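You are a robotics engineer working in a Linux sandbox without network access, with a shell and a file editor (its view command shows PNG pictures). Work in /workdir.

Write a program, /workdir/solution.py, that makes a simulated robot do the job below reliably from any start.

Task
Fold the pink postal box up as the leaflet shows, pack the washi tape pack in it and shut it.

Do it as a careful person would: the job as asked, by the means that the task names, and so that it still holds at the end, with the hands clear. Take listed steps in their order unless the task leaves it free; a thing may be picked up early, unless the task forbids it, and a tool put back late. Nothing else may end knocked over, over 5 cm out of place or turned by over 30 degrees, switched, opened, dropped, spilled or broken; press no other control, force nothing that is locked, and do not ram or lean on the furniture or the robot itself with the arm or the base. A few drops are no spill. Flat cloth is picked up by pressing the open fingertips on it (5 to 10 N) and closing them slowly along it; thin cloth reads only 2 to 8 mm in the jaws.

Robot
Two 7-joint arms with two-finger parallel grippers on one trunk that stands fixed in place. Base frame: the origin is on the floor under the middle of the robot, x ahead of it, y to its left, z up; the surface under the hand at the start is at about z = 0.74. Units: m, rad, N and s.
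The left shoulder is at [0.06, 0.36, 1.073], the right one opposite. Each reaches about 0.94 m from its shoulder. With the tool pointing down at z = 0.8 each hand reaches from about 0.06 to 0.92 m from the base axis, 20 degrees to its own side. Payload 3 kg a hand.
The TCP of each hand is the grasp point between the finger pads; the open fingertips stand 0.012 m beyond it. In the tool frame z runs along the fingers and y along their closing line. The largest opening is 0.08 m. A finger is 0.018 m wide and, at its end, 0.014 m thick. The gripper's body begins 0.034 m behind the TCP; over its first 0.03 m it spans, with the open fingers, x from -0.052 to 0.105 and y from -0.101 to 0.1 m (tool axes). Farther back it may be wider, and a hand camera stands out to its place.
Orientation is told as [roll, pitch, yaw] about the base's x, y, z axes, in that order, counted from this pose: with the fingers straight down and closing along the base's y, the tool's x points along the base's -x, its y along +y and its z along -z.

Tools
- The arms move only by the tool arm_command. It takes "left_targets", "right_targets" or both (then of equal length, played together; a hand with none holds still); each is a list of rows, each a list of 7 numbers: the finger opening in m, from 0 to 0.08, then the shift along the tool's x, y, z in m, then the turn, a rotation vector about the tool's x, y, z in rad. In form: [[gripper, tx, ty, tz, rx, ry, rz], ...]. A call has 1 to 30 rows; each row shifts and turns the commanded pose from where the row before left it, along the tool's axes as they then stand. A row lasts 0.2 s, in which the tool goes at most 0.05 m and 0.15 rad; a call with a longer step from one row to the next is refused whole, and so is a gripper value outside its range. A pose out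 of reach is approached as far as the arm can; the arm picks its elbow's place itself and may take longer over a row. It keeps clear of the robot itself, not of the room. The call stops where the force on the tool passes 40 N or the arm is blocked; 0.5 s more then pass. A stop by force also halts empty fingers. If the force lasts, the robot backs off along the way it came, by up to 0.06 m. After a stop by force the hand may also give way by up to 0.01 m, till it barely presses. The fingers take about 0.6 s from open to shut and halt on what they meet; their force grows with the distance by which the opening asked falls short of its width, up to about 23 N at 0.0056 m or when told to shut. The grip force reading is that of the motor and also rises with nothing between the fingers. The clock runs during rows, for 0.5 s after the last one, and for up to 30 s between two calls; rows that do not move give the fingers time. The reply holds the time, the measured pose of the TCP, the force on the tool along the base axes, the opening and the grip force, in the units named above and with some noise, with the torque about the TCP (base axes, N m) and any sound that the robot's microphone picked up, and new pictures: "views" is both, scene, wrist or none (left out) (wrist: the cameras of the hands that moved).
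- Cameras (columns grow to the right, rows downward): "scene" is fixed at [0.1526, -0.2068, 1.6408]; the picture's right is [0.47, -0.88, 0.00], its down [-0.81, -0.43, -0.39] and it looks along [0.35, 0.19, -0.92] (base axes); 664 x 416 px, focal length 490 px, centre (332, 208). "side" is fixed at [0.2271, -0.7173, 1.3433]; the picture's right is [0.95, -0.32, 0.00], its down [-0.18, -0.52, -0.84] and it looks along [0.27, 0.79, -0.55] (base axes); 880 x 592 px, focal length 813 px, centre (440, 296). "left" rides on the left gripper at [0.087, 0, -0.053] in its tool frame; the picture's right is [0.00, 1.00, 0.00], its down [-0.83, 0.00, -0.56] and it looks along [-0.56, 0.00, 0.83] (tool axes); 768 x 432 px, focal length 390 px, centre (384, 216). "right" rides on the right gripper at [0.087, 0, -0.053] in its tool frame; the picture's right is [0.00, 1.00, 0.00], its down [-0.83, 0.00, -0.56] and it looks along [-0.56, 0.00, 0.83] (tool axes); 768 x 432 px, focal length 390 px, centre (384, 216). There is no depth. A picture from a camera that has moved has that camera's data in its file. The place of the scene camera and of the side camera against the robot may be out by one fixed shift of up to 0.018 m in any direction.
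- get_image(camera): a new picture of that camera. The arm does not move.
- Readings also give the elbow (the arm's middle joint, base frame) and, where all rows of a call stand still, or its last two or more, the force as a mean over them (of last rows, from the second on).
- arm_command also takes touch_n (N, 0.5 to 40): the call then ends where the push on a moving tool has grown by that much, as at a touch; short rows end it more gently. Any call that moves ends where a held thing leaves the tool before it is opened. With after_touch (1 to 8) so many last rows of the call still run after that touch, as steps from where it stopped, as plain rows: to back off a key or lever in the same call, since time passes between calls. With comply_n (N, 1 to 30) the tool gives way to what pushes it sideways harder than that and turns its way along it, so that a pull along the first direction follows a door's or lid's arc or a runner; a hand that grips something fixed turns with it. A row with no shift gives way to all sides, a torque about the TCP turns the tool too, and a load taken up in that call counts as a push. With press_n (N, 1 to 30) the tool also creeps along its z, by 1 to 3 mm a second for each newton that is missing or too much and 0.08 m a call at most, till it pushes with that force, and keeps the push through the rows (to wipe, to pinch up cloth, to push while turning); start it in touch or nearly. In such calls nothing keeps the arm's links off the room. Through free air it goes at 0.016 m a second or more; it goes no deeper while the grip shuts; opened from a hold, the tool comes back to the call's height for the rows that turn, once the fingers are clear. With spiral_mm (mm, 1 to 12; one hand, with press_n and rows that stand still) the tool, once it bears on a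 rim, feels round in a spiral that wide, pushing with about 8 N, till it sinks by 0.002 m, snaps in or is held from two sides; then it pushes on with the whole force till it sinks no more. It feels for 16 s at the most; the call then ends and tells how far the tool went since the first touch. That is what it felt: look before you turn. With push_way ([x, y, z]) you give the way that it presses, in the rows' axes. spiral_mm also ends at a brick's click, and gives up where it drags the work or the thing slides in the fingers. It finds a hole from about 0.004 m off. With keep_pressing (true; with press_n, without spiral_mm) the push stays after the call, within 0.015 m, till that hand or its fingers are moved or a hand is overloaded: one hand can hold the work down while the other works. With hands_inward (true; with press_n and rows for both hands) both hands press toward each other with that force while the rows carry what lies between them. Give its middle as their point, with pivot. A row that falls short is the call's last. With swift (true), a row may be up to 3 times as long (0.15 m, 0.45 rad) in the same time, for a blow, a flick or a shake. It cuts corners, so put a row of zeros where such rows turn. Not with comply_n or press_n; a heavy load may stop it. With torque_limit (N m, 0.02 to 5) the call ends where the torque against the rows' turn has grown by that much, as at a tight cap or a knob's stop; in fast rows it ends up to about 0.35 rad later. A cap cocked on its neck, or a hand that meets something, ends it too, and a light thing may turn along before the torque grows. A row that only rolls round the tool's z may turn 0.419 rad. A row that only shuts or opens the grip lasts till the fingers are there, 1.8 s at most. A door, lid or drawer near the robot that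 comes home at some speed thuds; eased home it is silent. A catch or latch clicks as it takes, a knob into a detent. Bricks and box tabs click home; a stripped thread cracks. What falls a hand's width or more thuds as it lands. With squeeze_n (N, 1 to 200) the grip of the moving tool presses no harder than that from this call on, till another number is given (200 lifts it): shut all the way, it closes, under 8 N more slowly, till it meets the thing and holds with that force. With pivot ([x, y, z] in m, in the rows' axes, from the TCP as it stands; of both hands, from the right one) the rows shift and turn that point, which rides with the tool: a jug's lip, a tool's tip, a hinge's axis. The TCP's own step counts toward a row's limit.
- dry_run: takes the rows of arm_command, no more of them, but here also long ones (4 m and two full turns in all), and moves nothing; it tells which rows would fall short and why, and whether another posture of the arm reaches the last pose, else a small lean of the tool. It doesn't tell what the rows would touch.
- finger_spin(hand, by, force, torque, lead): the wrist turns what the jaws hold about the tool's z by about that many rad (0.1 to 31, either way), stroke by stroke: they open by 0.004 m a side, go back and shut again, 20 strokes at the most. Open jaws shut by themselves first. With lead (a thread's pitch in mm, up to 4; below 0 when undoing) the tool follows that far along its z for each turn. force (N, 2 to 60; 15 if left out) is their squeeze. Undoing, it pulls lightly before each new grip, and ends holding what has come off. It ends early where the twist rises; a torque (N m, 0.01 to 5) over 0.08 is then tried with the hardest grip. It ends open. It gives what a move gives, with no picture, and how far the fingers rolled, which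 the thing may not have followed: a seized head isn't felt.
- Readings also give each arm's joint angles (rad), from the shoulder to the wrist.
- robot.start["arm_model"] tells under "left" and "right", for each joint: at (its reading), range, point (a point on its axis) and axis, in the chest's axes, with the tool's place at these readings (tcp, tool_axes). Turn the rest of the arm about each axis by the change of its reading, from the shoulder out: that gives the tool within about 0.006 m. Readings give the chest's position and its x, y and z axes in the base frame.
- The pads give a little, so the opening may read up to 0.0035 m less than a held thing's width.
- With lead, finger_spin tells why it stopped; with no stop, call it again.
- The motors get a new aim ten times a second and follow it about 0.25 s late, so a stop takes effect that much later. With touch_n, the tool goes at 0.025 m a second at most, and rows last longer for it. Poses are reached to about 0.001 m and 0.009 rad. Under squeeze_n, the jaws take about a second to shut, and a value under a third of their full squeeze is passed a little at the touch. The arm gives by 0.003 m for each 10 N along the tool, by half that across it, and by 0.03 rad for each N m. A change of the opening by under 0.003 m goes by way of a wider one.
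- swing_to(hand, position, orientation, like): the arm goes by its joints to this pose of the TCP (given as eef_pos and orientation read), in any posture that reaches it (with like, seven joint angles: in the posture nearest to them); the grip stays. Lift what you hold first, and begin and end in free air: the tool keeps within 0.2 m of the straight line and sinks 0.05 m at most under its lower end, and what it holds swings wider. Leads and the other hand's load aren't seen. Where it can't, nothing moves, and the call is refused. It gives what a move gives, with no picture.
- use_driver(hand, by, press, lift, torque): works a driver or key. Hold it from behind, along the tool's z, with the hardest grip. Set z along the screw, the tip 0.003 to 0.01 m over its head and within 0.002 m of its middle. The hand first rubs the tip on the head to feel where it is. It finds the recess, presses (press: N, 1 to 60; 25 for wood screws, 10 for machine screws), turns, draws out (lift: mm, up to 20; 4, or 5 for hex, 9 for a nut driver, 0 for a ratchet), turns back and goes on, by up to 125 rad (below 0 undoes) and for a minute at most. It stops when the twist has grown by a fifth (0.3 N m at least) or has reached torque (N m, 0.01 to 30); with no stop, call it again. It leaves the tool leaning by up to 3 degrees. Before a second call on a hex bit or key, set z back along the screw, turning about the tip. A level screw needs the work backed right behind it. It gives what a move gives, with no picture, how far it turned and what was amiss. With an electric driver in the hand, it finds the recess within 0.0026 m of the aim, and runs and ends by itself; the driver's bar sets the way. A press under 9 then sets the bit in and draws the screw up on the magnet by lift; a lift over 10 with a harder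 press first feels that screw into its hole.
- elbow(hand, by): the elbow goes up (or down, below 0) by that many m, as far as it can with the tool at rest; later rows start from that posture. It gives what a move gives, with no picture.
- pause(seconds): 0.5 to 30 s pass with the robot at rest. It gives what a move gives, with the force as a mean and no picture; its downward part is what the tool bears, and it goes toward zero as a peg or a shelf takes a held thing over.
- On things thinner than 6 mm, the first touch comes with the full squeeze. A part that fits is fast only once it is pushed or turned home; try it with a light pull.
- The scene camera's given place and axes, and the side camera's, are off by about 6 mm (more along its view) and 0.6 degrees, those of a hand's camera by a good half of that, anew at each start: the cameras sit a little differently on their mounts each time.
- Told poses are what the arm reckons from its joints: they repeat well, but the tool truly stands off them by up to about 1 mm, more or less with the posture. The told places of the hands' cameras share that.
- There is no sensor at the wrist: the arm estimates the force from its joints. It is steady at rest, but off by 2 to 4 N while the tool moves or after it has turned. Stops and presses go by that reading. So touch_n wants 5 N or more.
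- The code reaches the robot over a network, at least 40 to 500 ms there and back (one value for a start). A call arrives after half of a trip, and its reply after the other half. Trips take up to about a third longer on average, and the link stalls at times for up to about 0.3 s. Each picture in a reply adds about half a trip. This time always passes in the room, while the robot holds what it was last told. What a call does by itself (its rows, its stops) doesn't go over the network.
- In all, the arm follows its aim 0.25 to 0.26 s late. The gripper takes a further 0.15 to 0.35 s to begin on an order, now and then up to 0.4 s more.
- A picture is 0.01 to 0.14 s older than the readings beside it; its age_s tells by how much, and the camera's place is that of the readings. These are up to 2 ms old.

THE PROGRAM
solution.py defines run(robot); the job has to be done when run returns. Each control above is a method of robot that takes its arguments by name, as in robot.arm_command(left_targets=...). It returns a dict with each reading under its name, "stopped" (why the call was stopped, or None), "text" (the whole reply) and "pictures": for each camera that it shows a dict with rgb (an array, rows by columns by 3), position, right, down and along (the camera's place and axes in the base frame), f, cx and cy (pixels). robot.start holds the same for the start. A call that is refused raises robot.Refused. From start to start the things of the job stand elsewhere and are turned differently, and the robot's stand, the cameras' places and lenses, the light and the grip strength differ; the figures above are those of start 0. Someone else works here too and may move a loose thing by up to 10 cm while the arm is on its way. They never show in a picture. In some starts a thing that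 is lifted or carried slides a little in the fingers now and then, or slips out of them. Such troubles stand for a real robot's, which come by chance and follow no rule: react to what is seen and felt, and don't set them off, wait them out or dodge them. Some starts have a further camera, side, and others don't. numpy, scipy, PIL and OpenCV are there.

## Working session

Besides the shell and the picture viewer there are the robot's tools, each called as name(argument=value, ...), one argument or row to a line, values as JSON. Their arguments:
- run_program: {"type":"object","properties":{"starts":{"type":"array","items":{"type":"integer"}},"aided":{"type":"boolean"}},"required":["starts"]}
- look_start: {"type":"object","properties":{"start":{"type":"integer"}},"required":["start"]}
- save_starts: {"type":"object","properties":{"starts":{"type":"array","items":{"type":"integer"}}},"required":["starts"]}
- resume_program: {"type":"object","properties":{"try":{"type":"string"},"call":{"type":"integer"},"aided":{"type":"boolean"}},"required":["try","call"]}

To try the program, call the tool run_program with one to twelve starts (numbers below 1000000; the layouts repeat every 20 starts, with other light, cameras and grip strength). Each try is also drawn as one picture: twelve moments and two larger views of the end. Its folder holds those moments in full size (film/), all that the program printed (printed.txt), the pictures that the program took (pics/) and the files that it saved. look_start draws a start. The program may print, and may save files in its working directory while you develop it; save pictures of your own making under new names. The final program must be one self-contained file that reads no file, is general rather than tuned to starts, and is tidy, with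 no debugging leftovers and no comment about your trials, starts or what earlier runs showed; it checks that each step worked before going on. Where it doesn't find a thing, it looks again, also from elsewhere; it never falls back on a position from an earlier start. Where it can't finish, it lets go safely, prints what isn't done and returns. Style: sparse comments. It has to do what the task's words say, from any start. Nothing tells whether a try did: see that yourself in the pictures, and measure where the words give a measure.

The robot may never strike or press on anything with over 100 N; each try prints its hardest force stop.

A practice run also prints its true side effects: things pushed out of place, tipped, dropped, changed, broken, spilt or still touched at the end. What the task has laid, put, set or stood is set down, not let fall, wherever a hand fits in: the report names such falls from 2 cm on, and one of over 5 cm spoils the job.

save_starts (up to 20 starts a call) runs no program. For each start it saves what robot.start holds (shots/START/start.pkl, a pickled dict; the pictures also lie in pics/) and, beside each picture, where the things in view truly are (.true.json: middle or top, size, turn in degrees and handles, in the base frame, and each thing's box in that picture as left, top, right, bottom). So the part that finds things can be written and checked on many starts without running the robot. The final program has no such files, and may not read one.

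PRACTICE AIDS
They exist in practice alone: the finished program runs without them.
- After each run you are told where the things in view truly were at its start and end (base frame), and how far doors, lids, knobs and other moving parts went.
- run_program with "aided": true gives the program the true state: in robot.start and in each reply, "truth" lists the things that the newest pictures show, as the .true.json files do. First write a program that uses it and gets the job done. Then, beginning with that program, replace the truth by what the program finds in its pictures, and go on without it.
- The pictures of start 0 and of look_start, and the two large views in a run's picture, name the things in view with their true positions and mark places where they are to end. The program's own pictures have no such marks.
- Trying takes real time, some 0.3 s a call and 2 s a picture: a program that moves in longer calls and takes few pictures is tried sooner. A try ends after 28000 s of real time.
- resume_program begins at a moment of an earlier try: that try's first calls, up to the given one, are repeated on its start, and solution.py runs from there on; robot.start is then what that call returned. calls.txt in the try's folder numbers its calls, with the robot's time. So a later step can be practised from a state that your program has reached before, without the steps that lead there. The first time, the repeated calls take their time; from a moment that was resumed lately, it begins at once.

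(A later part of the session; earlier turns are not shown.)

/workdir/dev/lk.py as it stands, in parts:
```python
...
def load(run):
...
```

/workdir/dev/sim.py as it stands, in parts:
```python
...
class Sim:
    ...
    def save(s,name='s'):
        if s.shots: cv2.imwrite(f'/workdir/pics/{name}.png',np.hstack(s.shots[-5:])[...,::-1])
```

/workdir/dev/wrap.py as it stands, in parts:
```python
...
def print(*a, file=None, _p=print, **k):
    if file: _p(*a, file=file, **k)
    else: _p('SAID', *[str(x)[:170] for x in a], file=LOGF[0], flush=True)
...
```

```bash
cd /workdir && cat src/c_eyes.py; cat dev/build.py; cat dev/peek.py; ls dev; ls runs | tail -20
```

```text
# Pictures

def outline_points(spacing=6):
    """Points round all panels: each one's panel, its place in the blank and the outline's direction there."""
    rows = []
    for number, (*_, outline) in enumerate(PANELS.values()):
        for start, end in zip(np.array(outline), np.roll(outline, -1, axis=0)):
            length = norm(end - start)
            count = round(length / spacing)
            rows += [(number, *start + (end - start) * (i + .5) / count, 1, 1, *(end - start) / length, 0, 0)
                     for i in range(count)]
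    rows = np.array(rows)
    return rows[:, 0].astype(int), rows[:, 1:5, None], rows[:, 5:, None]


OWNER, POINTS, DIRECTIONS = outline_points()


class Shape:
    """The box in the room, with its creases at given angles."""

    def __init__(self, box, angles):
        self.box, self.angles = box, angles
        self.frames = box @ np.array(list(folded(**angles).values()))
        frames = self.frames[OWNER, :3]
        self.points, self.along, self.face = (frames @ POINTS)[..., 0], (frames @ DIRECTIONS)[..., 0], frames[..., 2]


def dots(a, b):
    return (a * b).sum(-1, keepdims=True)


class Picture:
    """A camera's picture, read at points in the room."""

    def __init__(self, shot, mount, robot_spheres, subject):
        axes = Rotation.from_matrix(np.transpose([shot['right'], shot['down'], shot['along']])).as_matrix()
        self.told, self.mount = frame(np.multiply(shot['position'], 1000), axes), mount
        self.f, self.centre = shot['f'], np.float32([shot['cx'] - .5, shot['cy'] - .5])
        self.colour = np.log(cv2.GaussianBlur(np.float32(shot['rgb']), (0, 0), .7) + 8)
        # Shade and warm or cool light leave this tint alone: it is high on pink and low on green.
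        tint = self.colour @ np.float32([1, -2, 1])
        red = self.colour[..., 0]
        self.tint = tint - np.percentile(tint[red >= np.percentile(red, 30)], 12)
        self.clear = np.ones_like(tint)
        for centre, radius in robot_spheres:
            seen = put(inv(self.pose), centre)
            if seen[2] > max(1.6 * radius, .5 * norm(seen)) and norm(seen) < norm(subject - self.pose[:3, 3]) + 110:
                size = self.f * radius * norm(seen) / seen[2] ** 2
                cv2.circle(self.clear, self.pixels(centre).astype(int).tolist(), int(size), 0, -1)
        self.pink = np.float32(np.clip(self.tint / .4, .15, 1) - .6) * self.clear

    @property
    def pose(self):
        return self.told @ frame(self.mount[:3], spin(np.radians(self.mount[3:])))

    def pixels(self, points):
        seen = put(inv(self.pose), points)
        return seen[..., :2] / np.maximum(seen[..., 2:], 5) * self.f + self.centre

    def read(self, layer, points):
        pixels = np.float32(self.pixels(points) * len(layer) / len(self.pink))
        values = cv2.remap(layer, pixels.reshape(-1, *pixels.shape[-2:]), None, cv2.INTER_LINEAR)
        return values.reshape(pixels.shape[:-1] + layer.shape[2:])

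    def cover(self, shape, fineness=1):
        cover = np.zeros(np.multiply(self.pink.shape, fineness), np.uint8)
        for m, (*_, outline) in zip(shape.frames, PANELS.values()):
            corners = self.pixels(put(m, [(u, v, 1) for u, v in outline]))
            cv2.fillPoly(cover, [np.int32(np.round(8 * fineness * corners))], 1, shift=3)
        return cover

    def edges(self, shape):
        """Outline points on the faces in view, their outward normals across the view, and which show their cut."""
        rays, outward = shape.points - self.pose[:3, 3], np.cross(shape.along, shape.face)
        normals = np.cross(shape.along, rays)
        normals *= np.sign(dots(normals, outward)) / norm(normals, axis=1)[:, None]
        return shape.points - shape.face * np.sign(dots(shape.face, rays)), normals, dots(outward, rays)[:, 0] < 0

    def across(self, layer, points, normals, offsets):
        return self.read(layer, points + np.multiply.outer(offsets, normals))

    def silhouette(self, shape):
        points, normals, _ = self.edges(shape)
        inside, *outside = self.across(self.cover(shape, 3), shape.points, normals, [-4, 1.2, 3, 6])
        clear = self.across(self.clear, points, normals, [-4, 4]).min(0)
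        return points, normals, (inside == 1) & (sum(outside) == 0) & (clear > .9)

    def gaps(self, shape, reach):
        """How far outside the shape's silhouette the card's edge lies, where one is found within reach."""
        points, normals, expected = self.silhouette(shape)
        offsets = np.arange(-reach - 2, reach + 2.1, .5)
        pink = self.across(self.pink, points, normals, offsets)
        fall = sum(pink[4 - i:len(pink) - 4 - i] - pink[4 + i:len(pink) - 4 + i] for i in (1, 2, 4)) / 3
        best = (fall * (1 - .4 * np.abs(offsets[4:-4, None]) / reach)).argmax(0)
        found = expected & (fall.max(0) > .22) & (best > 0) & (best < len(fall) - 1)
        weights = np.clip(fall, 1e-3, 1) ** 4 * (np.abs(np.arange(len(fall))[:, None] - best) < 5)
        return offsets[4:-4] @ weights / weights.sum(0), normals, expected, found

    def support(self, shape, names):
        """The pink area that the shape explains, with a bonus for these panels' cut edges on pink ground."""
        area = (self.cover(shape) * self.pink).sum() * (norm((self.pose - shape.box)[:3, 3]) / self.f) ** 2
        points, normals, cut = self.edges(shape)
        pink = self.across(self.pink, points, normals, [-3, 0, 1, 2, 5])
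        line = np.clip(np.minimum(pink[0], pink[4]) - pink[1:4].min(0), 0, .4)
        return area + 100 * line[cut & np.isin(OWNER, [list(PANELS).index(name) for name in names])].sum()


def scan(pose, probes, reach, step, turns):
    """The pose, shifted and turned, at which the probes (picture, layer, points, weights) add up highest."""
    offsets = np.arange(-reach, reach + .1, step)
    shifts = np.array([(x, y, 0) for x in offsets for y in offsets])
    scores = np.array([sum(picture.read(layer, put(pose @ turn(Z, angle), points) + shifts[:, None]) @ weights
                           for picture, layer, points, weights in probes) for angle in turns])
    angle, place = np.unravel_index(scores.argmax(), scores.shape)
    return frame(shifts[place]) @ pose @ turn(Z, turns[angle]), scores.max()


def seek(pictures, shape, reach, swivel):
    probes = []
    for picture in pictures:
        points, normals, _ = picture.edges(shape)
        outer = picture.across(picture.cover(shape), points, normals, [4, 9]).max(0) < .5
        points, normals = points[outer][::3], normals[outer][::3]
        pairs = put(inv(shape.box), np.r_[points - 9 * normals, points + 9 * normals])
        probes.append((picture, picture.pink, pairs, np.repeat([1, -1], len(points))))
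    return Shape(scan(shape.box, probes, reach, 10, np.arange(-swivel, swivel + 1, 5))[0], shape.angles)


def fit(pictures, shape, slack, mounts=()):
    """Draws the silhouette onto the card's edges; `slack` tells how far each crease may be from its angle."""
    def state(x):
        for (mount, _), values in zip(mounts, x[3 + len(slack):].reshape(-1, 6)):
            mount[:] = values
        angles = {name: shape.angles[name] + change for name, change in zip(slack, x[3:])}
        return Shape(shape.box @ shift(*x[:2]) @ turn(Z, x[2]), shape.angles | angles)

    def seen(x):
        points = state(x).points
        return np.array([put(inv(picture.pose), points) for picture in pictures])

    spread = np.r_[8, 8, 4, list(slack.values()), np.ravel([spread for _, spread in mounts])]
    x = np.r_[np.zeros(3 + len(slack)), np.ravel([mount for mount, _ in mounts])]
    for reach in (16, 12, 9, 6, 4, 3, 3):
        gaps, normals, _, found = map(np.array, zip(*[picture.gaps(state(x), reach) for picture in pictures]))
        normals = normals @ np.array([picture.pose[:3, :3] for picture in pictures])
        here = seen(x)
        slopes = np.array([dots(seen(x + step) - here, normals)[found, 0] for step in .1 * np.eye(len(x))]) / .1
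        trust, step = 1 / (1 + (here[found, 2] / 300) ** 2), np.zeros_like(x)
        for _ in range(4):
            weighted = slopes * trust / (1 + ((gaps[found] - step @ slopes) * 3 / reach) ** 2) ** 2
            step = np.linalg.solve(weighted @ slopes.T + np.diag(spread ** -2.),
                                   weighted @ gaps[found] - x / spread ** 2)
        x = x + step
    return state(x)


def agreement(pictures, shape):
    """The share of the silhouette in view that lies on an edge of the card."""
    _, _, expected, found = map(np.array, zip(*[picture.gaps(shape, 3.5) for picture in pictures]))
    return found.sum() / max(expected.sum(), 80)


def sweep(pictures, shape, names):
    """Tries these creases through their whole range, the first two also together."""
    def best(*choices):
        trials = [Shape(shape.box, shape.angles | dict(choice)) for choice in product(*choices)]
        return max([shape, *trials], key=lambda trial: sum(picture.support(trial, names) for picture in pictures)
                   - sum(abs(trial.angles[name] - shape.angles[name]) for name in names))

    def span(name, step):
        low, high = {'lid': (-110, 98), 'back': (0, 110)}.get(name, (-15, 140))
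        return [(name, angle) for angle in range(low, high, step)]

    if len(names) > 1:
        shape = best(*[span(name, 10) for name in names[:2]])
    for name in names:
        shape = best(span(name, 2))
    return shape


def spot_pack(pictures, pose, reach, least=.35):
    """The pack's pose, by its red, green and lilac rolls, or None."""
    ring = np.array([(cos(a), sin(a), 0) for a in range(0, 360, 20)])
    points, weights = np.r_[14 * ring, 17.3 * ring, 9 * ring] + 18 * Z, np.repeat([1, 1, -2], 18) / 36
    green, others = [], []
    for picture in pictures:
        blue = picture.colour[..., 2] - picture.colour[..., 1]
        green += [(picture, np.clip(-picture.tint / .3, -.2, 1), points, .4 * weights)]
        others += [(picture, np.clip(picture.tint / .5, 0, 1), points - 39.5 * X, .2 * weights),
                   (picture, np.clip((blue - np.median(blue)) / .35, 0, 1), points + 39.5 * X, .4 * weights)]
    pose, _ = scan(pose, green, reach, 4, [0])
    pose, _ = scan(pose, green + others, 6, 2, np.arange(0, 360, 4))
    pose, score = scan(pose, green + others, 2, .5, np.arange(-3, 3.1, .5))
    SCORES.append(score)
    return pose if score > least else None


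def table_edge(pictures, places, ends, axis):
    """The first of these places along the axis where the colour changes all the way between those ends."""
    lines, steps, seen = np.linspace(*ends, 50) + np.multiply.outer(places, axis)[:, None], 0, 30
    for picture in pictures:
        sides = [lines + offset * axis for offset in (-3, 3)]
        bare = np.prod([picture.read(picture.pink, side) < -.15 for side in sides], axis=0)
        step = norm(np.subtract(*[picture.read(picture.colour, side) for side in sides]), axis=2)
        steps, seen = steps + (bare * np.tanh(step / .5)).sum(1), seen + bare.sum(1)
    steps = steps / seen
    if steps.max() < .3:
        raise Trouble("the table's edge isn't seen")
    first = np.argmax(steps > .55 * steps.max())
    return places[first + steps[first:first + 8].argmax()]

SCORES = []

class Eyes(Arms):
    """Keeps track of the box, its creases, the pack and the table's front edge and left end."""

    def __init__(self, robot):
        super().__init__(robot)
        self.mounts = {camera: np.zeros(6) for camera in ('scene', L, R)}
        self.angles = dict.fromkeys(PANELS, 0.)
        self.locked = set()
        self.edge = self.end = self.pack = None

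    def spheres(self):
        """Spheres that enclose both arms."""
        for h, chain in self.chains.items():
            _, joints, axes = chain.forward(np.array(self.reply[f'{h}_joint angles']))
            hand, half = self.reading(h) @ inv(TCP), self.width(h) / 2
            limbs = [(joints[[0, 3]], 85), (joints[[3, 4]], 70), ((joints[3], joints[4] + 70 * SIDE[h] * axes[5]), 65)]
            limbs += [(put(hand, ends), radius) for *ends, radius in (
                (-270 * Z, -110 * Z, 54), ((0, -82, -76), (0, 82, -76), 40), ((87, 0, -64), (87, 0, -70), 28))]
            for s in (-1, 1):
                limbs += [(put(hand, [(0, s * (half + 7), -8), (0, s * (half + 7), -14)]), 14.5),
                          (put(hand, [(0, s * (half + 11), -24), (0, s * (half + 15), -44)]), 16)]
            for ends, radius in limbs:
                yield from ((centre, radius) for centre in np.linspace(*ends, 8))

    def snap(self, *hands):
        spheres = list(self.spheres())
        return [Picture(self.robot.get_image(camera=camera)['pictures'][camera], self.mounts[camera], spheres,
                        self.box[:3, 3]) for camera in ('scene', *hands)]

    def around(self, h, azimuth, centre, radius, height, lean=0):
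        x, y, z = put(self.box, centre)
        spot = x + radius * cos(azimuth), y + radius * sin(azimuth), z + height
        pose = self.within_reach(h, inv(self.box) @ tool(spot, azimuth, lean, azimuth))
        if not near(self.aimed(h), pose, 30, 12):
            self.swing(h, pose)

    def view(self, *hands, aside=0, low=False):
        """Takes these hands to where their cameras see the box from either side."""
        askew = wrap(yaw_of(self.box) + 90)
        if len(hands) > 1 and self.aim[R][1, 3] + self.aim[L][1, 3] > 2 * self.box[1, 3]:
            hands = R, L
        for h in hands:
            azimuth = askew * (abs(askew) < 55) - (90 + aside) * SIDE[h]
            if low:
                self.around(h, azimuth, 20 * Y, 190, np.clip(self.aimed(h)[2, 3], 125, 260), 42)
                self.fly(h, (up(125 - self.aimed(h)[2, 3]) @ self.aimed(h), 80))
            else:
                self.around(h, azimuth, 30 * Y, 185, 235 + abs(aside), 10)

    def slack(self, find):
        slack = {}
        for name, (parent, *_) in PANELS.items():
            walled_in = name.split()[0] in self.locked and 'wing' not in name
            if (self.angles[name] or parent in slack or name in find) and not walled_in:
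                slack[name] = 1 if self.locked and name in ('front', 'back') else 4
        return slack

    def look(self, *hands, **aims):
        """Measures the box anew. The creases in `aims` have been worked on and may be anywhere."""
        def match(start):
            shape = fit(pictures, start, slack)
            if loose := [name for name in aims if slack.get(name, 0) > 1]:
                shape = fit(pictures, sweep(pictures, Shape(shape.box, start.angles), loose), slack)
            return agreement(pictures, shape), shape

        pictures, slack = self.snap(*hands), self.slack(aims)
        best = match(Shape(self.box, self.angles | aims))
        for enough, angles, reach, swivel in ((.85, self.angles | aims, 120, 30), (.7, self.angles, 200, 180)):
            if best[0] < enough:
                best = max(best, match(seek(pictures, Shape(self.box, angles), reach, swivel)), key=lambda m: m[0])
        SCORES.append((*best, pictures))
        if best[0] < .62:
            raise Trouble("the box isn't seen as expected")
        self.box, self.angles = best[1].box, best[1].angles

    def find_pack(self):
        """Looks for the pack, if need be with the left hand elsewhere."""
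        for move in (lambda h: None, self.view, self.park):
            move(L)
            if (pack := spot_pack(self.snap(L), lying(self.edge + 250, self.end - 290, 0), 320)) is not None:
                self.pack = pack
                return
        raise Trouble("the pack isn't seen")

    def survey(self):
        """Finds the flat blank, calibrates the cameras on it, and finds the table's edges and the pack."""
        for mount in self.mounts.values():
            mount[:] = 0
        self.box = lying(520, -80, -90)
        pictures = self.snap(L, R)
        for h in SIDE:
            self.park(h)
        scene, close = self.snap(), []
        self.box = seek(pictures + scene, Shape(self.box, self.angles), 300, 180).box
        for azimuth in (50, 140):
            for h in SIDE:
                self.around(h, -azimuth * SIDE[h], 60 * Y, 190, 235)
            pictures = self.snap(L, R)
            scene, close = scene + pictures[:1], close + pictures[1:]
        shape = seek(close, Shape(self.box, self.angles), 50, 10)
        self.mounts['scene'][:3] = (shape.box - seek(scene, shape, 50, 0).box)[:3, 3] @ scene[0].told[:3, :3]
        spreads = {'scene': (12, .7), L: (3.5, .4), R: (3.5, .4)}
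        shape = fit(scene + close, shape, {}, [(self.mounts[name], np.repeat(spreads[name], 3)) for name in spreads])
        SCORES.append((agreement(close, shape), shape, close))
        if min(agreement([picture], shape) for picture in close) < .6 or agreement(scene, shape) < .7:
            raise Trouble("the flat blank isn't seen")
        self.box = shape.box
        x, y, _ = put(self.box, 70 * Y)
        pictures = scene + close
        self.edge = table_edge(pictures, x - np.arange(50, 400), [(0, y - 300, TABLE), (0, y + 150, TABLE)], X)
        self.end = table_edge(pictures, y + np.arange(90, 550), [(self.edge + d, 0, TABLE) for d in (10, 380)], Y)
        self.find_pack()


"""python dev/build.py [final] [stub] [halt] [last=NAME] [from=RUNDIR:N:NAME]"""
import sys,os,re
os.chdir('/workdir'); A=dict((a.split('=',1)+[1])[:2] for a in sys.argv[1:])
s=''.join(open('src/'+f).read() for f in ('a_geo.py','b_arms.py','c_eyes.py',*['c_stub.py']*('stub' in A),'d_job.py'))
if 'final' in A: s=''.join(l for l in s.splitlines(True) if 'SCORES' not in l)
if 'final' not in A:
    first,state=[],None
    if 'from' in A:
        d,n,name=A['from'].split(':'); first=[name]; state=open(f'runs/{d}/state{n}.pkl','rb').read()
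    s+=open('dev/wrap.py').read()+re.search(r'ARM=.*\n',open('dev/base3.py').read())[0]+f"FIRST={first!r}; STATE={state!r}; LAST={A.get('last')!r}; HALT={'halt' in A}\n"
    if 'extra' in A: s+=open('dev/'+A['extra']+'.py').read()
open('solution.py','w').write(s); compile(s,'solution.py','exec')
def run(robot):
    f=open('log.txt','w')
    print(robot.start['text'],file=f)
    T={}
    for c in ('scene','left','right','side'):
        try:
            r=robot.get_image(camera=c)
            for t in r.get('truth') or []: T[t['name']]=t
        except Exception as e: pass
    for k,t in T.items(): print(k[-18:],t.get('centre'),t.get('yaw'),t.get('tilt'),t.get('now'),file=f)
arms.py
base0.py
base1.py
base2.py
base3.py
boxed.txt
brief.sh
build.py
clear.py
e12.py
e13.py
e14.py
e15.py
e16.py
e17.py
e18.py
e19.py
e20.py
e23.py
e24.py
e28.py
e30.py
e32.py
e34.py
e35.py
e38.py
e39.py
e40.py
e41.py
e42.py
e43.py
e51.py
e52.py
e53.py
e56.py
ed.py
final_v1.py
geo.py
last.sh
lk.py
mk.sh
mont.py
peek.py
pk.py
rect.py
s3.py
s3_old.py
sides.py
sim.py
steps.py
sum.sh
t1.py
t2.py
up.txt
v1.py
vis.py
wrap.py
x1.py
x2.py
x3.py
x4.py
x5.py
087_start104
087_start105
087_start106
087_start107
087_start108
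087_start109
087_start110
088_start102
088_start110
089_start102
090_start102
091_start102
092_start102
093_start102
094_start102
095_start102
096_start102
097_start102
098_start102
099_start101
```

```bash
cd /workdir && tail -60 runs/087_start101/calls.txt | cut -c1-150; cat runs/087_start101/printed.txt; cat dev/base3.py | tail -20
```

```text
461 939.3 s get_image
462 939.6 s get_image
463 941.0 s arm_command
464 942.9 s arm_command
465 973.5 s pause
466 975.0 s arm_command
467 979.3 s swing_to
468 980.3 s arm_command
469 981.2 s arm_command
470 981.3 s get_image
471 981.5 s get_image
472 981.8 s get_image
473 988.8 s swing_to
474 989.0 s get_image
475 989.2 s get_image
476 989.4 s get_image
477 990.9 s arm_command
478 992.5 s arm_command
479 1023.2 s pause
480 1024.8 s arm_command
481 1029.2 s swing_to
482 1030.3 s arm_command
483 1031.2 s arm_command
484 1031.3 s get_image
485 1031.5 s get_image
486 1031.8 s get_image
487 1038.9 s swing_to
488 1039.0 s get_image
489 1039.3 s get_image
490 1039.5 s get_image
491 1041.0 s arm_command
492 1042.8 s arm_command
493 1073.5 s pause
494 1074.9 s arm_command
495 1079.2 s swing_to
496 1080.8 s arm_command
497 1081.6 s arm_command
498 1081.8 s get_image
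499 1082.0 s get_image
500 1082.2 s get_image
501 1089.5 s swing_to
502 1089.7 s get_image
503 1089.9 s get_image
504 1090.1 s get_image
505 1091.8 s arm_command
506 1093.4 s arm_command
507 1124.0 s pause
508 1125.6 s arm_command
509 1129.9 s swing_to
510 1131.5 s arm_command
511 1132.3 s arm_command
512 1132.4 s get_image
513 1132.7 s get_image
514 1132.9 s get_image
515 1136.1 s arm_command
516 1137.5 s arm_command
517 1138.8 s arm_command
518 1139.6 s arm_command
519 1141.1 s arm_command
520 1142.3 s arm_command
moving the pack aside: the pack isn't held by its middle
moving the pack aside: not done yet
shutting the lid: not done yet
shutting the lid: not done yet
shutting the lid: not done yet
shutting the lid: not done yet
shutting the lid: not done yet
shutting the lid: not done yet
shutting the lid: not done yet
shutting the lid: not done yet
shutting the lid: not done yet
shutting the lid: not done yet
Not done: shutting the lid.
        b.go(F,P(-110,32),v=10,tag='back',free=True)
        b.locate()
        if b.ang['F']>10: break
    P=lambda v,z: tool((U,v,z),-90,18,-90,XB)
    b.go(F,P(-108,7),v=10)
    b.go(F,*[P(*arc(a,r)) for a,r in [(8,46),(14,42),(22,40),(32,39)]+[(a,38) for a in range(42,143,10)]+[(147,38)]*3],tag='over')
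    b.pause(10,hs=[F])
    b.go(F,*[P(*arc(a,38)) for a in range(132,60,-15)],P(-75,90),tag='front done',free=True)
    b.go(L,tool((-178,-50,130),-135),free=True)
    lift(b,R,70)
    b.go(R,tool((220,80,150),-45),free=True)
    b.pic('scene')

def park(b,h):
    s=-1 if h==R else 1
    b.swing(h,inv(b.box)@tool((430,s*400,960),s*135))
def run(robot):
    b=Bot(robot)
    try: job(b)
    except Stop: pass
```

```bash
cd /workdir && sed -n 345,410p runs/087_start101/calls.txt | tr '\n' ';'; ls runs/087_start101/ runs/087_start101/film; ls runs/087_start101/pics | tail -80 | tr '\n' ' '; cat dev/wrap.py; cat dev/sum.sh
```

```text
345 592.8 s arm_command;346 594.6 s arm_command;347 597.5 s swing_to;348 597.6 s get_image;349 597.9 s get_image;350 601.1 s swing_to;351 602.4 s arm_command;352 605.2 s arm_command;353 606.3 s arm_command;354 608.3 s arm_command;355 610.0 s arm_command;356 611.9 s arm_command;357 614.6 s pause;358 617.4 s arm_command;359 626.1 s pause;360 627.3 s arm_command;361 628.5 s arm_command;362 630.1 s arm_command;363 631.4 s arm_command;364 633.0 s arm_command;365 638.6 s swing_to;366 640.0 s arm_command;367 644.3 s swing_to;368 645.9 s arm_command;369 646.0 s get_image;370 646.2 s get_image;371 646.4 s get_image;372 650.6 s arm_command;373 654.0 s swing_to;374 654.1 s get_image;375 654.4 s get_image;376 654.6 s get_image;377 656.6 s arm_command;378 659.3 s arm_command;379 662.3 s arm_command;380 664.6 s arm_command;381 670.2 s pause;382 671.8 s arm_command;383 675.9 s swing_to;384 677.5 s arm_command;385 678.3 s arm_command;386 678.5 s get_image;387 678.9 s get_image;388 679.1 s get_image;389 686.7 s swing_to;390 686.8 s get_image;391 687.0 s get_image;392 687.3 s get_image;393 688.9 s arm_command;394 691.2 s arm_command;395 721.8 s pause;396 723.2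 s arm_command;397 727.6 s swing_to;398 729.1 s arm_command;399 730.0 s arm_command;400 730.1 s get_image;401 730.3 s get_image;402 730.6 s get_image;403 737.7 s swing_to;404 737.9 s get_image;405 738.1 s get_image;406 738.3 s get_image;407 739.8 s arm_command;408 741.6 s arm_command;409 772.3 s pause;410 773.7 s arm_command;runs/087_start101/:
calls.txt
film
film.png
pics
printed.txt
solution.py

runs/087_start101/film:
00_0s.png
01_140s.png
02_318s.png
03_420s.png
04_549s.png
05_588s.png
06_687s.png
07_788s.png
08_881s.png
09_981s.png
10_1039s.png
11_1142s.png
449_right.json 449_right.png 458_scene.json 458_scene.png 459_left.json 459_left.png 460_right.json 460_right.png 462_scene.json 462_scene.png 463_left.json 463_left.png 464_right.json 464_right.png 472_scene.json 472_scene.png 473_left.json 473_left.png 474_right.json 474_right.png 476_scene.json 476_scene.png 477_left.json 477_left.png 478_right.json 478_right.png 486_scene.json 486_scene.png 487_left.json 487_left.png 488_right.json 488_right.png 490_scene.json 490_scene.png 491_left.json 491_left.png 492_right.json 492_right.png 500_scene.json 500_scene.png 501_left.json 501_left.png 502_right.json 502_right.png 504_scene.json 504_scene.png 505_left.json 505_left.png 506_right.json 506_right.png 514_scene.json 514_scene.png 515_left.json 515_left.png 516_right.json 516_right.png 518_scene.json 518_scene.png 519_left.json 519_left.png 520_right.json 520_right.png 528_scene.json 528_scene.png 529_left.json 529_left.png 530_right.json 530_right.png 532_scene.json 532_scene.png 533_left.json 533_left.png 534_right.json 534_right.png 542_scene.json 542_scene.png 543_left.json 543_left.png 544_right.json 544_right.png 

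# ---- development wrapper
import json, pickle, sys, time
LONG = {'front wall': 'front', 'back wall': 'back', 'tuck flap': 'tuck', 'lid': 'lid'}
for _s in SIDE:
    LONG.update({f'{_s} front ear': f'{_s} front ear', f'{_s} back ear': f'{_s} back ear', f'{_s} outer wall': f'{_s} wall', f'{_s} wall top': f'{_s} rim', f'{_s} inner wall': f'{_s} lining', f'{_s} lid wing': f'{_s} wing'})
def short(n): return n if ' ' not in n else n[0] + {'wall': 'O', 'rim': 'T', 'lining': 'I', 'wing': 'w', 'front ear': 'fe', 'back ear': 'be'}[n.split(' ', 1)[1]]
def fm(v, d=0): return '[' + ' '.join(f'{x + 0:.{d}f}' for x in np.round(v, d)) + ']'
class Tap:
    def __init__(s, robot, dev): s._r = robot; s._d = dev; s.start = robot.start; s.Refused = robot.Refused
    def __getattr__(s, k):
        def f(**kw):
            r = getattr(s._r, k)(**kw); s._d.saw(k, kw, r); return r
        return f
class Dev(Job):
    def __init__(s, robot):
        s.T = {}; s.true = {}; s.shown = {}; s.n = 0; s.looks = []; s.logf = open('log.txt', 'w'); LOGF.append(s.logf); s.peak = {}
        tap = Tap(robot, s); s.note(robot.start)
        if 'arm_model' not in robot.start:
            tap.start = dict(robot.pause(seconds=.5), arm_model=ARM)
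        super().__init__(tap)
    def log(s, *a): print(*a, file=s.logf, flush=True)
    def note(s, r):
        for t in r.get('truth') or []:
            s.T[t['name']] = t
            k = LONG.get(t['name'][16:])
            if k: s.true[k] = t['now']
    def saw(s, k, kw, r):
        s.n += 1; s.note(r)
        if k == 'get_image':
            c = kw['camera']
            if c != 'side' and r['pictures'][c]: s.shots[c] = dict({a: b for a, b in r['pictures'][c].items() if a != 'rgb'}, n=s.n)
            return
        f = sys._getframe(3)
        while f.f_code.co_name in ('call', 'play', 'go', 'fly', 'grip', 'seize', 'press', 'wait', 'swing', 'park', 'around'): f = f.f_back
        s.reply = r
        o = f"  {s.n}:{r['t']:.0f} {f.f_code.co_name}+{f.f_lineno - f.f_code.co_firstlineno}" + ('' if k == 'arm_command' else ' ' + k)
        for h in SIDE:
            if h + '_targets' in kw or (k == 'pause'):
                o += f" {h[0]}{fm(s.actual(h)[:3, 3], int(s.actual(h)[2, 3] < 4))} e{fm((s.actual(h) - s.aimed(h))[:3, 3], 1)} F{fm(s.box[:3, :3].T @ r[h + '_force'])} g{s.width(h):.1f}"
        b = s.T.get('pink postal box')
        if b: o += f" |{fm(put(inv(s.box), np.array(b['centre']) * 1000))} {wrap(b['yaw'] - yaw_of(s.box)):.0f}/{b['tilt']}"
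        for n, a in s.true.items():
            if abs(a - s.shown.get(n, 0)) >= 2: o += f' {short(n)}={a:.0f}'; s.shown[n] = a
        known = ("stops so far", 't:', 'left_', 'right_', 'chest', 'left joints allow', 'right joints allow')
        o += ''.join(' !!' + l[:110] for l in r['text'].split('\n') if not l.startswith(known) and (k != 'swing_to' or r['stopped']))
        notes = {a: b for a, b in r.get('notes', {}).items() if a[1] != 'f' or a.endswith('table') or b > 25}
        if notes: o += ' {' + ' '.join(f'{a}={b:.0f}' for a, b in notes.items()) + '}'
        s.log(o)
    def snap(s, *hands):
        s.shots = {}
        out = super().snap(*hands)
        f = sys._getframe(1)
        s.looks.append(dict(n=s.n, shots=s.shots, by=f.f_code.co_name, aims=f.f_locals.get('aims'), box=s.box, angles=dict(s.angles), pack=s.pack, T=dict(s.T), true=dict(s.true), locked=set(s.locked), step=getattr(s, 'step', ''),
                            mounts={k: v.copy() for k, v in s.mounts.items()}, edge=s.edge, end=s.end, reply={k: v for k, v in s.reply.items() if k not in ('pictures', 'truth')}))
        pickle.dump(s.looks, open('looks.pkl', 'wb'))
        return out
    def report(s, box, angles):
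        while SCORES:
            r = SCORES.pop(0)
            if not isinstance(r, tuple): s.log(f'  {s.n} PACK {r:.2f}'); continue
            share, sh, _ = r; d = inv(box) @ sh.box
            o = f'  {s.n} LOOK {share:.2f} moved{fm([*d[:2, 3], yaw_of(d)], 1)}' + ''.join(f' {short(n)}={a:.0f}' for n, a in sh.angles.items() if abs(a - angles[n]) > 3)
            if b := s.T.get('pink postal box'):
                d = inv(lying(b['centre'][0] * 1000, b['centre'][1] * 1000, b['yaw'])) @ sh.box
                o += f' ERR{fm([*d[:2, 3], yaw_of(d)], 1)}' + ''.join(f' {short(n)}={sh.angles[n]:.0f}({a:.0f})' for n, a in s.true.items() if abs(a - sh.angles[n]) > (3 if n in ('lid', 'back') else 7))
            s.log(o)
    def look(s, *hands, **aims):
        old = s.box, s.angles
        try: super().look(*hands, **aims)
        finally: s.report(*old)
    def find_pack(s):
        try: super().find_pack()
        finally: s.report(s.box, s.angles)
    def attempt(s, name, do, done, aims):
        if FIRST and not name.startswith(FIRST[0]): return True
        FIRST.clear(); s.step = name
        s.log('STEP', name, s.n, repr(dict(box=[round(float(x), 1) for x in (*s.box[:2, 3], yaw_of(s.box))], edge=s.edge and round(s.edge), end=s.end and round(s.end), holder=s.holder, locked=s.locked)))
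        pickle.dump({k: v for k, v in vars(s).items() if k in KEEP}, open(f'state{s.n}.pkl', 'wb'))
        def did():
            try: do()
            except Trouble as e:
                s.log('TROUBLE', str(e)[:150])
                if 'side' in s.robot.start.get('pictures', {}) or 1:
                    try: s.robot.get_image(camera='side')
                    except Exception: pass
                if HALT: raise SystemExit
                raise
        ok = super().attempt(name, did, done, aims)
        if LAST and name.startswith(LAST): raise SystemExit
        return ok
KEEP = ('box', 'angles', 'pack', 'locked', 'edge', 'end', 'holder', 'grasp', 'resting', 'level', 'aim', 'doubt', 'held', 'opening', 'mounts', 'true', 'T', 'n')
_Job = Job
def run(robot):
    job = Dev(robot)
    if STATE: vars(job).update(pickle.loads(STATE))
    try: job.work(); job.log('DONE')
    except SystemExit: pass
    except Unfinished as e:
        job.log('UNFINISHED', str(e)[:60])
        try: job.withdraw()
        except Trouble: pass
def print(*a, file=None, _p=print, **k):
    if file: _p(*a, file=file, **k)
    else: _p('SAID', *[str(x)[:170] for x in a], file=LOGF[0], flush=True)
LOGF = []
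cd /workdir; date +%T; for d in runs/$1_*; do echo "== $d $(tail -1 $d/log.txt | cut -c1-60) minlook $(grep -o 'LOOK [0-9.]*' $d/log.txt | sort | head -1) $(grep -o 'PACK [0-9.]*' $d/log.txt | sort | head -2 | tr '\n' ' ') $(grep LOOK $d/log.txt | tail -1 | cut -c7-120)"; grep "^ .*limit" $d/log.txt | cut -c1-110; grep SAID $d/log.txt | cut -c1-110; grep -A12 Traceback $d/printed.txt | tail -3; done
```

```bash
cd /workdir && cp dev/peek.py solution.py && ls pics | head -50
```

```text
all0.png
all1.png
m.png
m1.png
m2.png
m3.png
r1.png
r2.png
r3.png
s.png
```

resume_program(
  try="087_start101",
  call=388,
  aided=true,
)

```text
start 101: the program ran to its end; ended at 680 s after 4 calls; force stops 0; side effects: none; picture: runs/100_start101/film.png
truly, at the start (base frame, m): pink postal box middle [0.486, -0.123, 0.741], turned -97.0 degrees; washi tape pack middle [0.45, 0.088, 0.751], turned 9.0 degrees; pink postal box inside top [0.49, -0.124, 0.742], turned -97.0 degrees; pink postal box right lid wing middle [0.629, -0.241, 0.741], turned to 0.0 degrees (shut 90.0, open 0.0); pink postal box right back ear middle [0.548, -0.243, 0.741], turned to 0.0 degrees (shut 90.0, open 0.0); pink postal box right inner wall middle [0.466, -0.289, 0.741], turned to 0.0 degrees (shut 90.0, open 0.0); pink postal box right wall top middle [0.469, -0.264, 0.741], turned to 0.0 degrees (shut 90.0, open 0.0); pink postal box right outer wall middle [0.472, -0.237, 0.741], turned to -0.0 degrees (shut 90.0, open 0.0); pink postal box left inner wall middle [0.506, 0.043, 0.741], turned to -0.0 degrees (shut 90.0, open 0.0); pink postal box lid middle [0.639, -0.141, 0.741], turned to -0.0 degrees (shut 90.0, open 0.0); letter peg middle [0.58, -0.55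, 0.767], turned -90.0 degrees; leaflet middle [0.834, -0.165, 0.873], turned -90.0 degrees; pink postal box back wall middle [0.563, -0.132, 0.741], turned to -0.0 degrees (shut 90.0, open 0.0); pink postal box tuck flap middle [0.711, -0.15, 0.741], turned to -0.0 degrees (shut 90.0, open 0.0); pink postal box left wall top middle [0.503, 0.017, 0.741], turned to -0.0 degrees (shut 90.0, open 0.0); letter peg middle [0.525, -0.55, 0.767], turned -90.0 degrees
truly, at the end (base frame, m): pink postal box inside top [0.434, -0.075, 0.742], turned -76.0 degrees; pink postal box left wall top middle [0.409, 0.01, 0.789], turned to 87.9 degrees (shut 90.0, open 0.0); pink postal box right wall top middle [0.452, -0.162, 0.789], turned to 88.9 degrees (shut 90.0, open 0.0); pink postal box left outer wall middle [0.408, 0.012, 0.765], turned to 89.4 degrees (shut 90.0, open 0.0); pink postal box left back ear middle [0.44, 0.018, 0.766], turned to 89.4 degrees (shut 90.0, open 0.0); pink postal box right back ear middle [0.484, -0.154, 0.766], turned to 89.4 degrees (shut 90.0, open 0.0); pink postal box left lid wing middle [0.414, 0.004, 0.772], turned to 92.9 degrees (shut 90.0, open 0.0); pink postal box right outer wall middle [0.453, -0.164, 0.765], turned to 89.4 degrees (shut 90.0, open 0.0); pink postal box left inner wall middle [0.409, 0.007, 0.766], turned to 91.3 degrees (shut 90.0, open 0.0); pink postal box right lid wing middle [0.454, -0.154, 0.772], turned to 94.8 degrees (shut 90.0, open 0.0); pink postal box right inner wall middle [0.451, -0.159, 0.766], turned to 90.2 degrees (shut 90.0, open 0.0); pink postal box lid middle [0.436, -0.074, 0.789], turned to 95.5 degrees (shut 90.0, open 0.0); pink postal box back wall middle [0.485, -0.062, 0.765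], turned to 84.0 degrees (shut 90.0, open 0.0); pink postal box tuck flap middle [0.383, -0.088, 0.769], turned to 83.2 degrees (shut 90.0, open 0.0); pink postal box front wall middle [0.378, -0.089, 0.765], turned to 89.8 degrees (shut 90.0, open 0.0); letter peg middle [0.525, -0.55, 0.767], turned -90.0 degrees
truly, parts that move: pink postal box right lid wing turns from 90 (shut) to 0 (open) degrees: 0 at the start, -1.4 to 162.1 on the way, 94.8 at the end; pink postal box right back ear turns from 90 (shut) to 0 (open) degrees: 0 at the start, -30.3 to 149.7 on the way, 89.4 at the end; pink postal box right inner wall turns from 90 (shut) to 0 (open) degrees: 0 at the start, 0 to 107.4 on the way, 90.2 at the end; pink postal box right wall top turns from 90 (shut) to 0 (open) degrees: 0 at the start, 0 to 92.7 on the way, 88.9 at the end; pink postal box right outer wall turns from 90 (shut) to 0 (open) degrees: -0 at the start, -0 to 90.5 on the way, 89.4 at the end; pink postal box left inner wall turns from 90 (shut) to 0 (open) degrees: -0 at the start, -0 to 112.7 on the way, 91.3 at the end; pink postal box lid turns from 90 (shut) to 0 (open) degrees: -0 at the start, -110.9 to 95.6 on the way, 95.5 at the end; pink postal box back wall turns from 90 (shut) to 0 (open) degrees: -0 at the start, -0 to 153.1 on the way, 84 at the end
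```

```bash
cd /workdir && cat > dev/fin.py <<'E'
import pickle,glob,sys
for d in sorted(glob.glob('runs/*')):
    n=int(d[5:8])
    if n<int(sys.argv[1]): continue
    try: L=pickle.load(open(d+'/looks.pkl','rb'))
    except Exception: continue
    S=[l for l in L if l['step'].startswith('shut')]
    if len(S)<2 or not S[-1]['true']: continue
    a,b=S[0]['true'],S[-1]['true']
    f=lambda t:' '.join(f"{t.get(k,0):6.1f}" for k in ('back','lid','tuck','front','left wing','right wing'))
    print(d[5:].ljust(13),f(a),'|',f(b),'|',f"{b['back']+b['lid']:.1f}",len(S))
E
python dev/fin.py 78
```

```text
078_start47     90.5   -5.1   57.3   89.5   94.3   94.6 |   90.5   89.9   89.5   89.5   94.2   94.6 | 180.4 2
079_start43     88.8   -3.3   56.7   89.8   96.5   95.0 |   88.9   91.0   88.3   89.8   96.4   95.0 | 179.9 2
079_start48     90.1   -4.1   56.8   89.6   94.7   96.0 |   90.1   90.6   88.8   89.5   94.7   96.0 | 180.7 2
079_start51     89.0   -3.7   57.7   89.6   95.6   95.7 |   89.0   91.3   88.0   89.6   95.5   95.7 | 180.3 2
080_start45     89.6  -15.1   56.4   89.8   94.9   96.4 |   89.6   90.9   88.5   89.8   94.9   96.4 | 180.5 2
080_start50     88.8   -2.8   56.3   89.7   93.9   94.3 |   88.8   91.2   88.1   89.7   93.9   94.3 | 180.0 2
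080_start54     87.7   -1.8   56.2   89.7   95.9   95.7 |   87.8   92.3   86.8   89.7   95.8   95.7 | 180.1 2
080_start57     88.6   -3.2   57.1   89.6   95.6   95.7 |   88.6   91.0   88.2   89.5   95.5   95.7 | 179.6 2
080_start78     89.3   -4.4   57.2   89.6   95.8   94.7 |   89.3   90.7   88.6   89.6   95.8   94.7 | 180.0 2
086_start60     87.1   -2.3   58.9   89.7   94.5   93.3 |   87.1   93.4   85.6   89.7   94.4   93.3 | 180.5 2
086_start62     89.6   -4.9   58.1   89.9   94.9   94.4 |   89.6   90.5   88.8   89.9   94.9   94.4 | 180.1 2
086_start64     87.6   -1.8   57.2   89.7   95.9   94.5 |   87.6   92.6   86.5   89.7   95.8   94.4 | 180.2 2
086_start66     86.8   -2.4   58.6   89.8   95.4   95.6 |   86.8   93.5   85.5   89.8   95.4   95.5 | 180.3 2
086_start69     88.8   -3.8   58.0   89.8   93.6   95.2 |   88.8   91.1   88.2   89.8   93.6   95.2 | 179.9 2
086_start72     89.4   -3.4   57.2   89.7   93.2   94.2 |   89.4   91.1   88.2   89.7   93.2   94.2 | 180.5 2
086_start73     88.6   -3.2   57.4   89.7   93.9   94.5 |   88.6   91.7   87.5   89.7   93.9   94.5 | 180.3 2
086_start75     87.6  -13.2   56.3   89.8   95.1   95.0 |   87.6   91.7   87.4   89.8   95.1   95.0 | 179.3 2
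086_start76     91.0   -5.8   57.8   89.7   93.0   94.1 |   91.0   88.8   90.7   89.5   93.0   94.0 | 179.8 2
086_start79     89.7   -4.7   57.8   89.5   93.4   95.2 |   89.8   90.2   89.1   89.5   93.3   95.2 | 180.0 2
099_start101    88.0   -2.7   57.8   89.4   95.2   94.1 |   88.1   91.5   87.6   89.3   95.1   94.1 | 179.6 2
```

```bash
cd /workdir && ls runs/100_start101/pics | tr '\n' ' '; ls runs/087_start101/pics/*left.png | tail -24 | tr '\n' ' '; cat runs/100_start101/calls.txt | tail -8
```

```text
432_right.json 432_right.png 433_scene.json 433_scene.png 434_left.json 434_left.png 435_right.json 435_right.png 436_side.json 436_side.png runs/087_start101/pics/364_left.png runs/087_start101/pics/368_left.png runs/087_start101/pics/375_left.png runs/087_start101/pics/397_left.png runs/087_start101/pics/402_left.png runs/087_start101/pics/414_left.png runs/087_start101/pics/418_left.png runs/087_start101/pics/429_left.png runs/087_start101/pics/433_left.png runs/087_start101/pics/444_left.png runs/087_start101/pics/448_left.png runs/087_start101/pics/459_left.png runs/087_start101/pics/463_left.png runs/087_start101/pics/473_left.png runs/087_start101/pics/477_left.png runs/087_start101/pics/487_left.png runs/087_start101/pics/491_left.png runs/087_start101/pics/501_left.png runs/087_start101/pics/505_left.png runs/087_start101/pics/515_left.png runs/087_start101/pics/519_left.png runs/087_start101/pics/529_left.png runs/087_start101/pics/533_left.png runs/087_start101/pics/543_left.png 385 678.1 s arm_command
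386 678.3 s get_image
387 678.7 s get_image
388 679.0 s get_image
389 679.2 s get_image
390 679.4 s get_image
391 679.6 s get_image
392 679.8 s get_image
```

```bash
cd /workdir && python -c "
from PIL import Image
import numpy as np
fs=['087_start101/pics/414_left.png','087_start101/pics/415_right.png','087_start101/pics/429_left.png','087_start101/pics/430_right.png','087_start101/pics/543_left.png','087_start101/pics/544_right.png','100_start101/pics/434_left.png','100_start101/pics/435_right.png']
im=[np.array(Image.open('runs/'+f).convert('RGB'))[40:330] for f in fs]
Image.fromarray(np.vstack([np.hstack(im[i:i+2]) for i in range(0,8,2)])).save('pics/m1.png')
"
```

```text
(no output)
```

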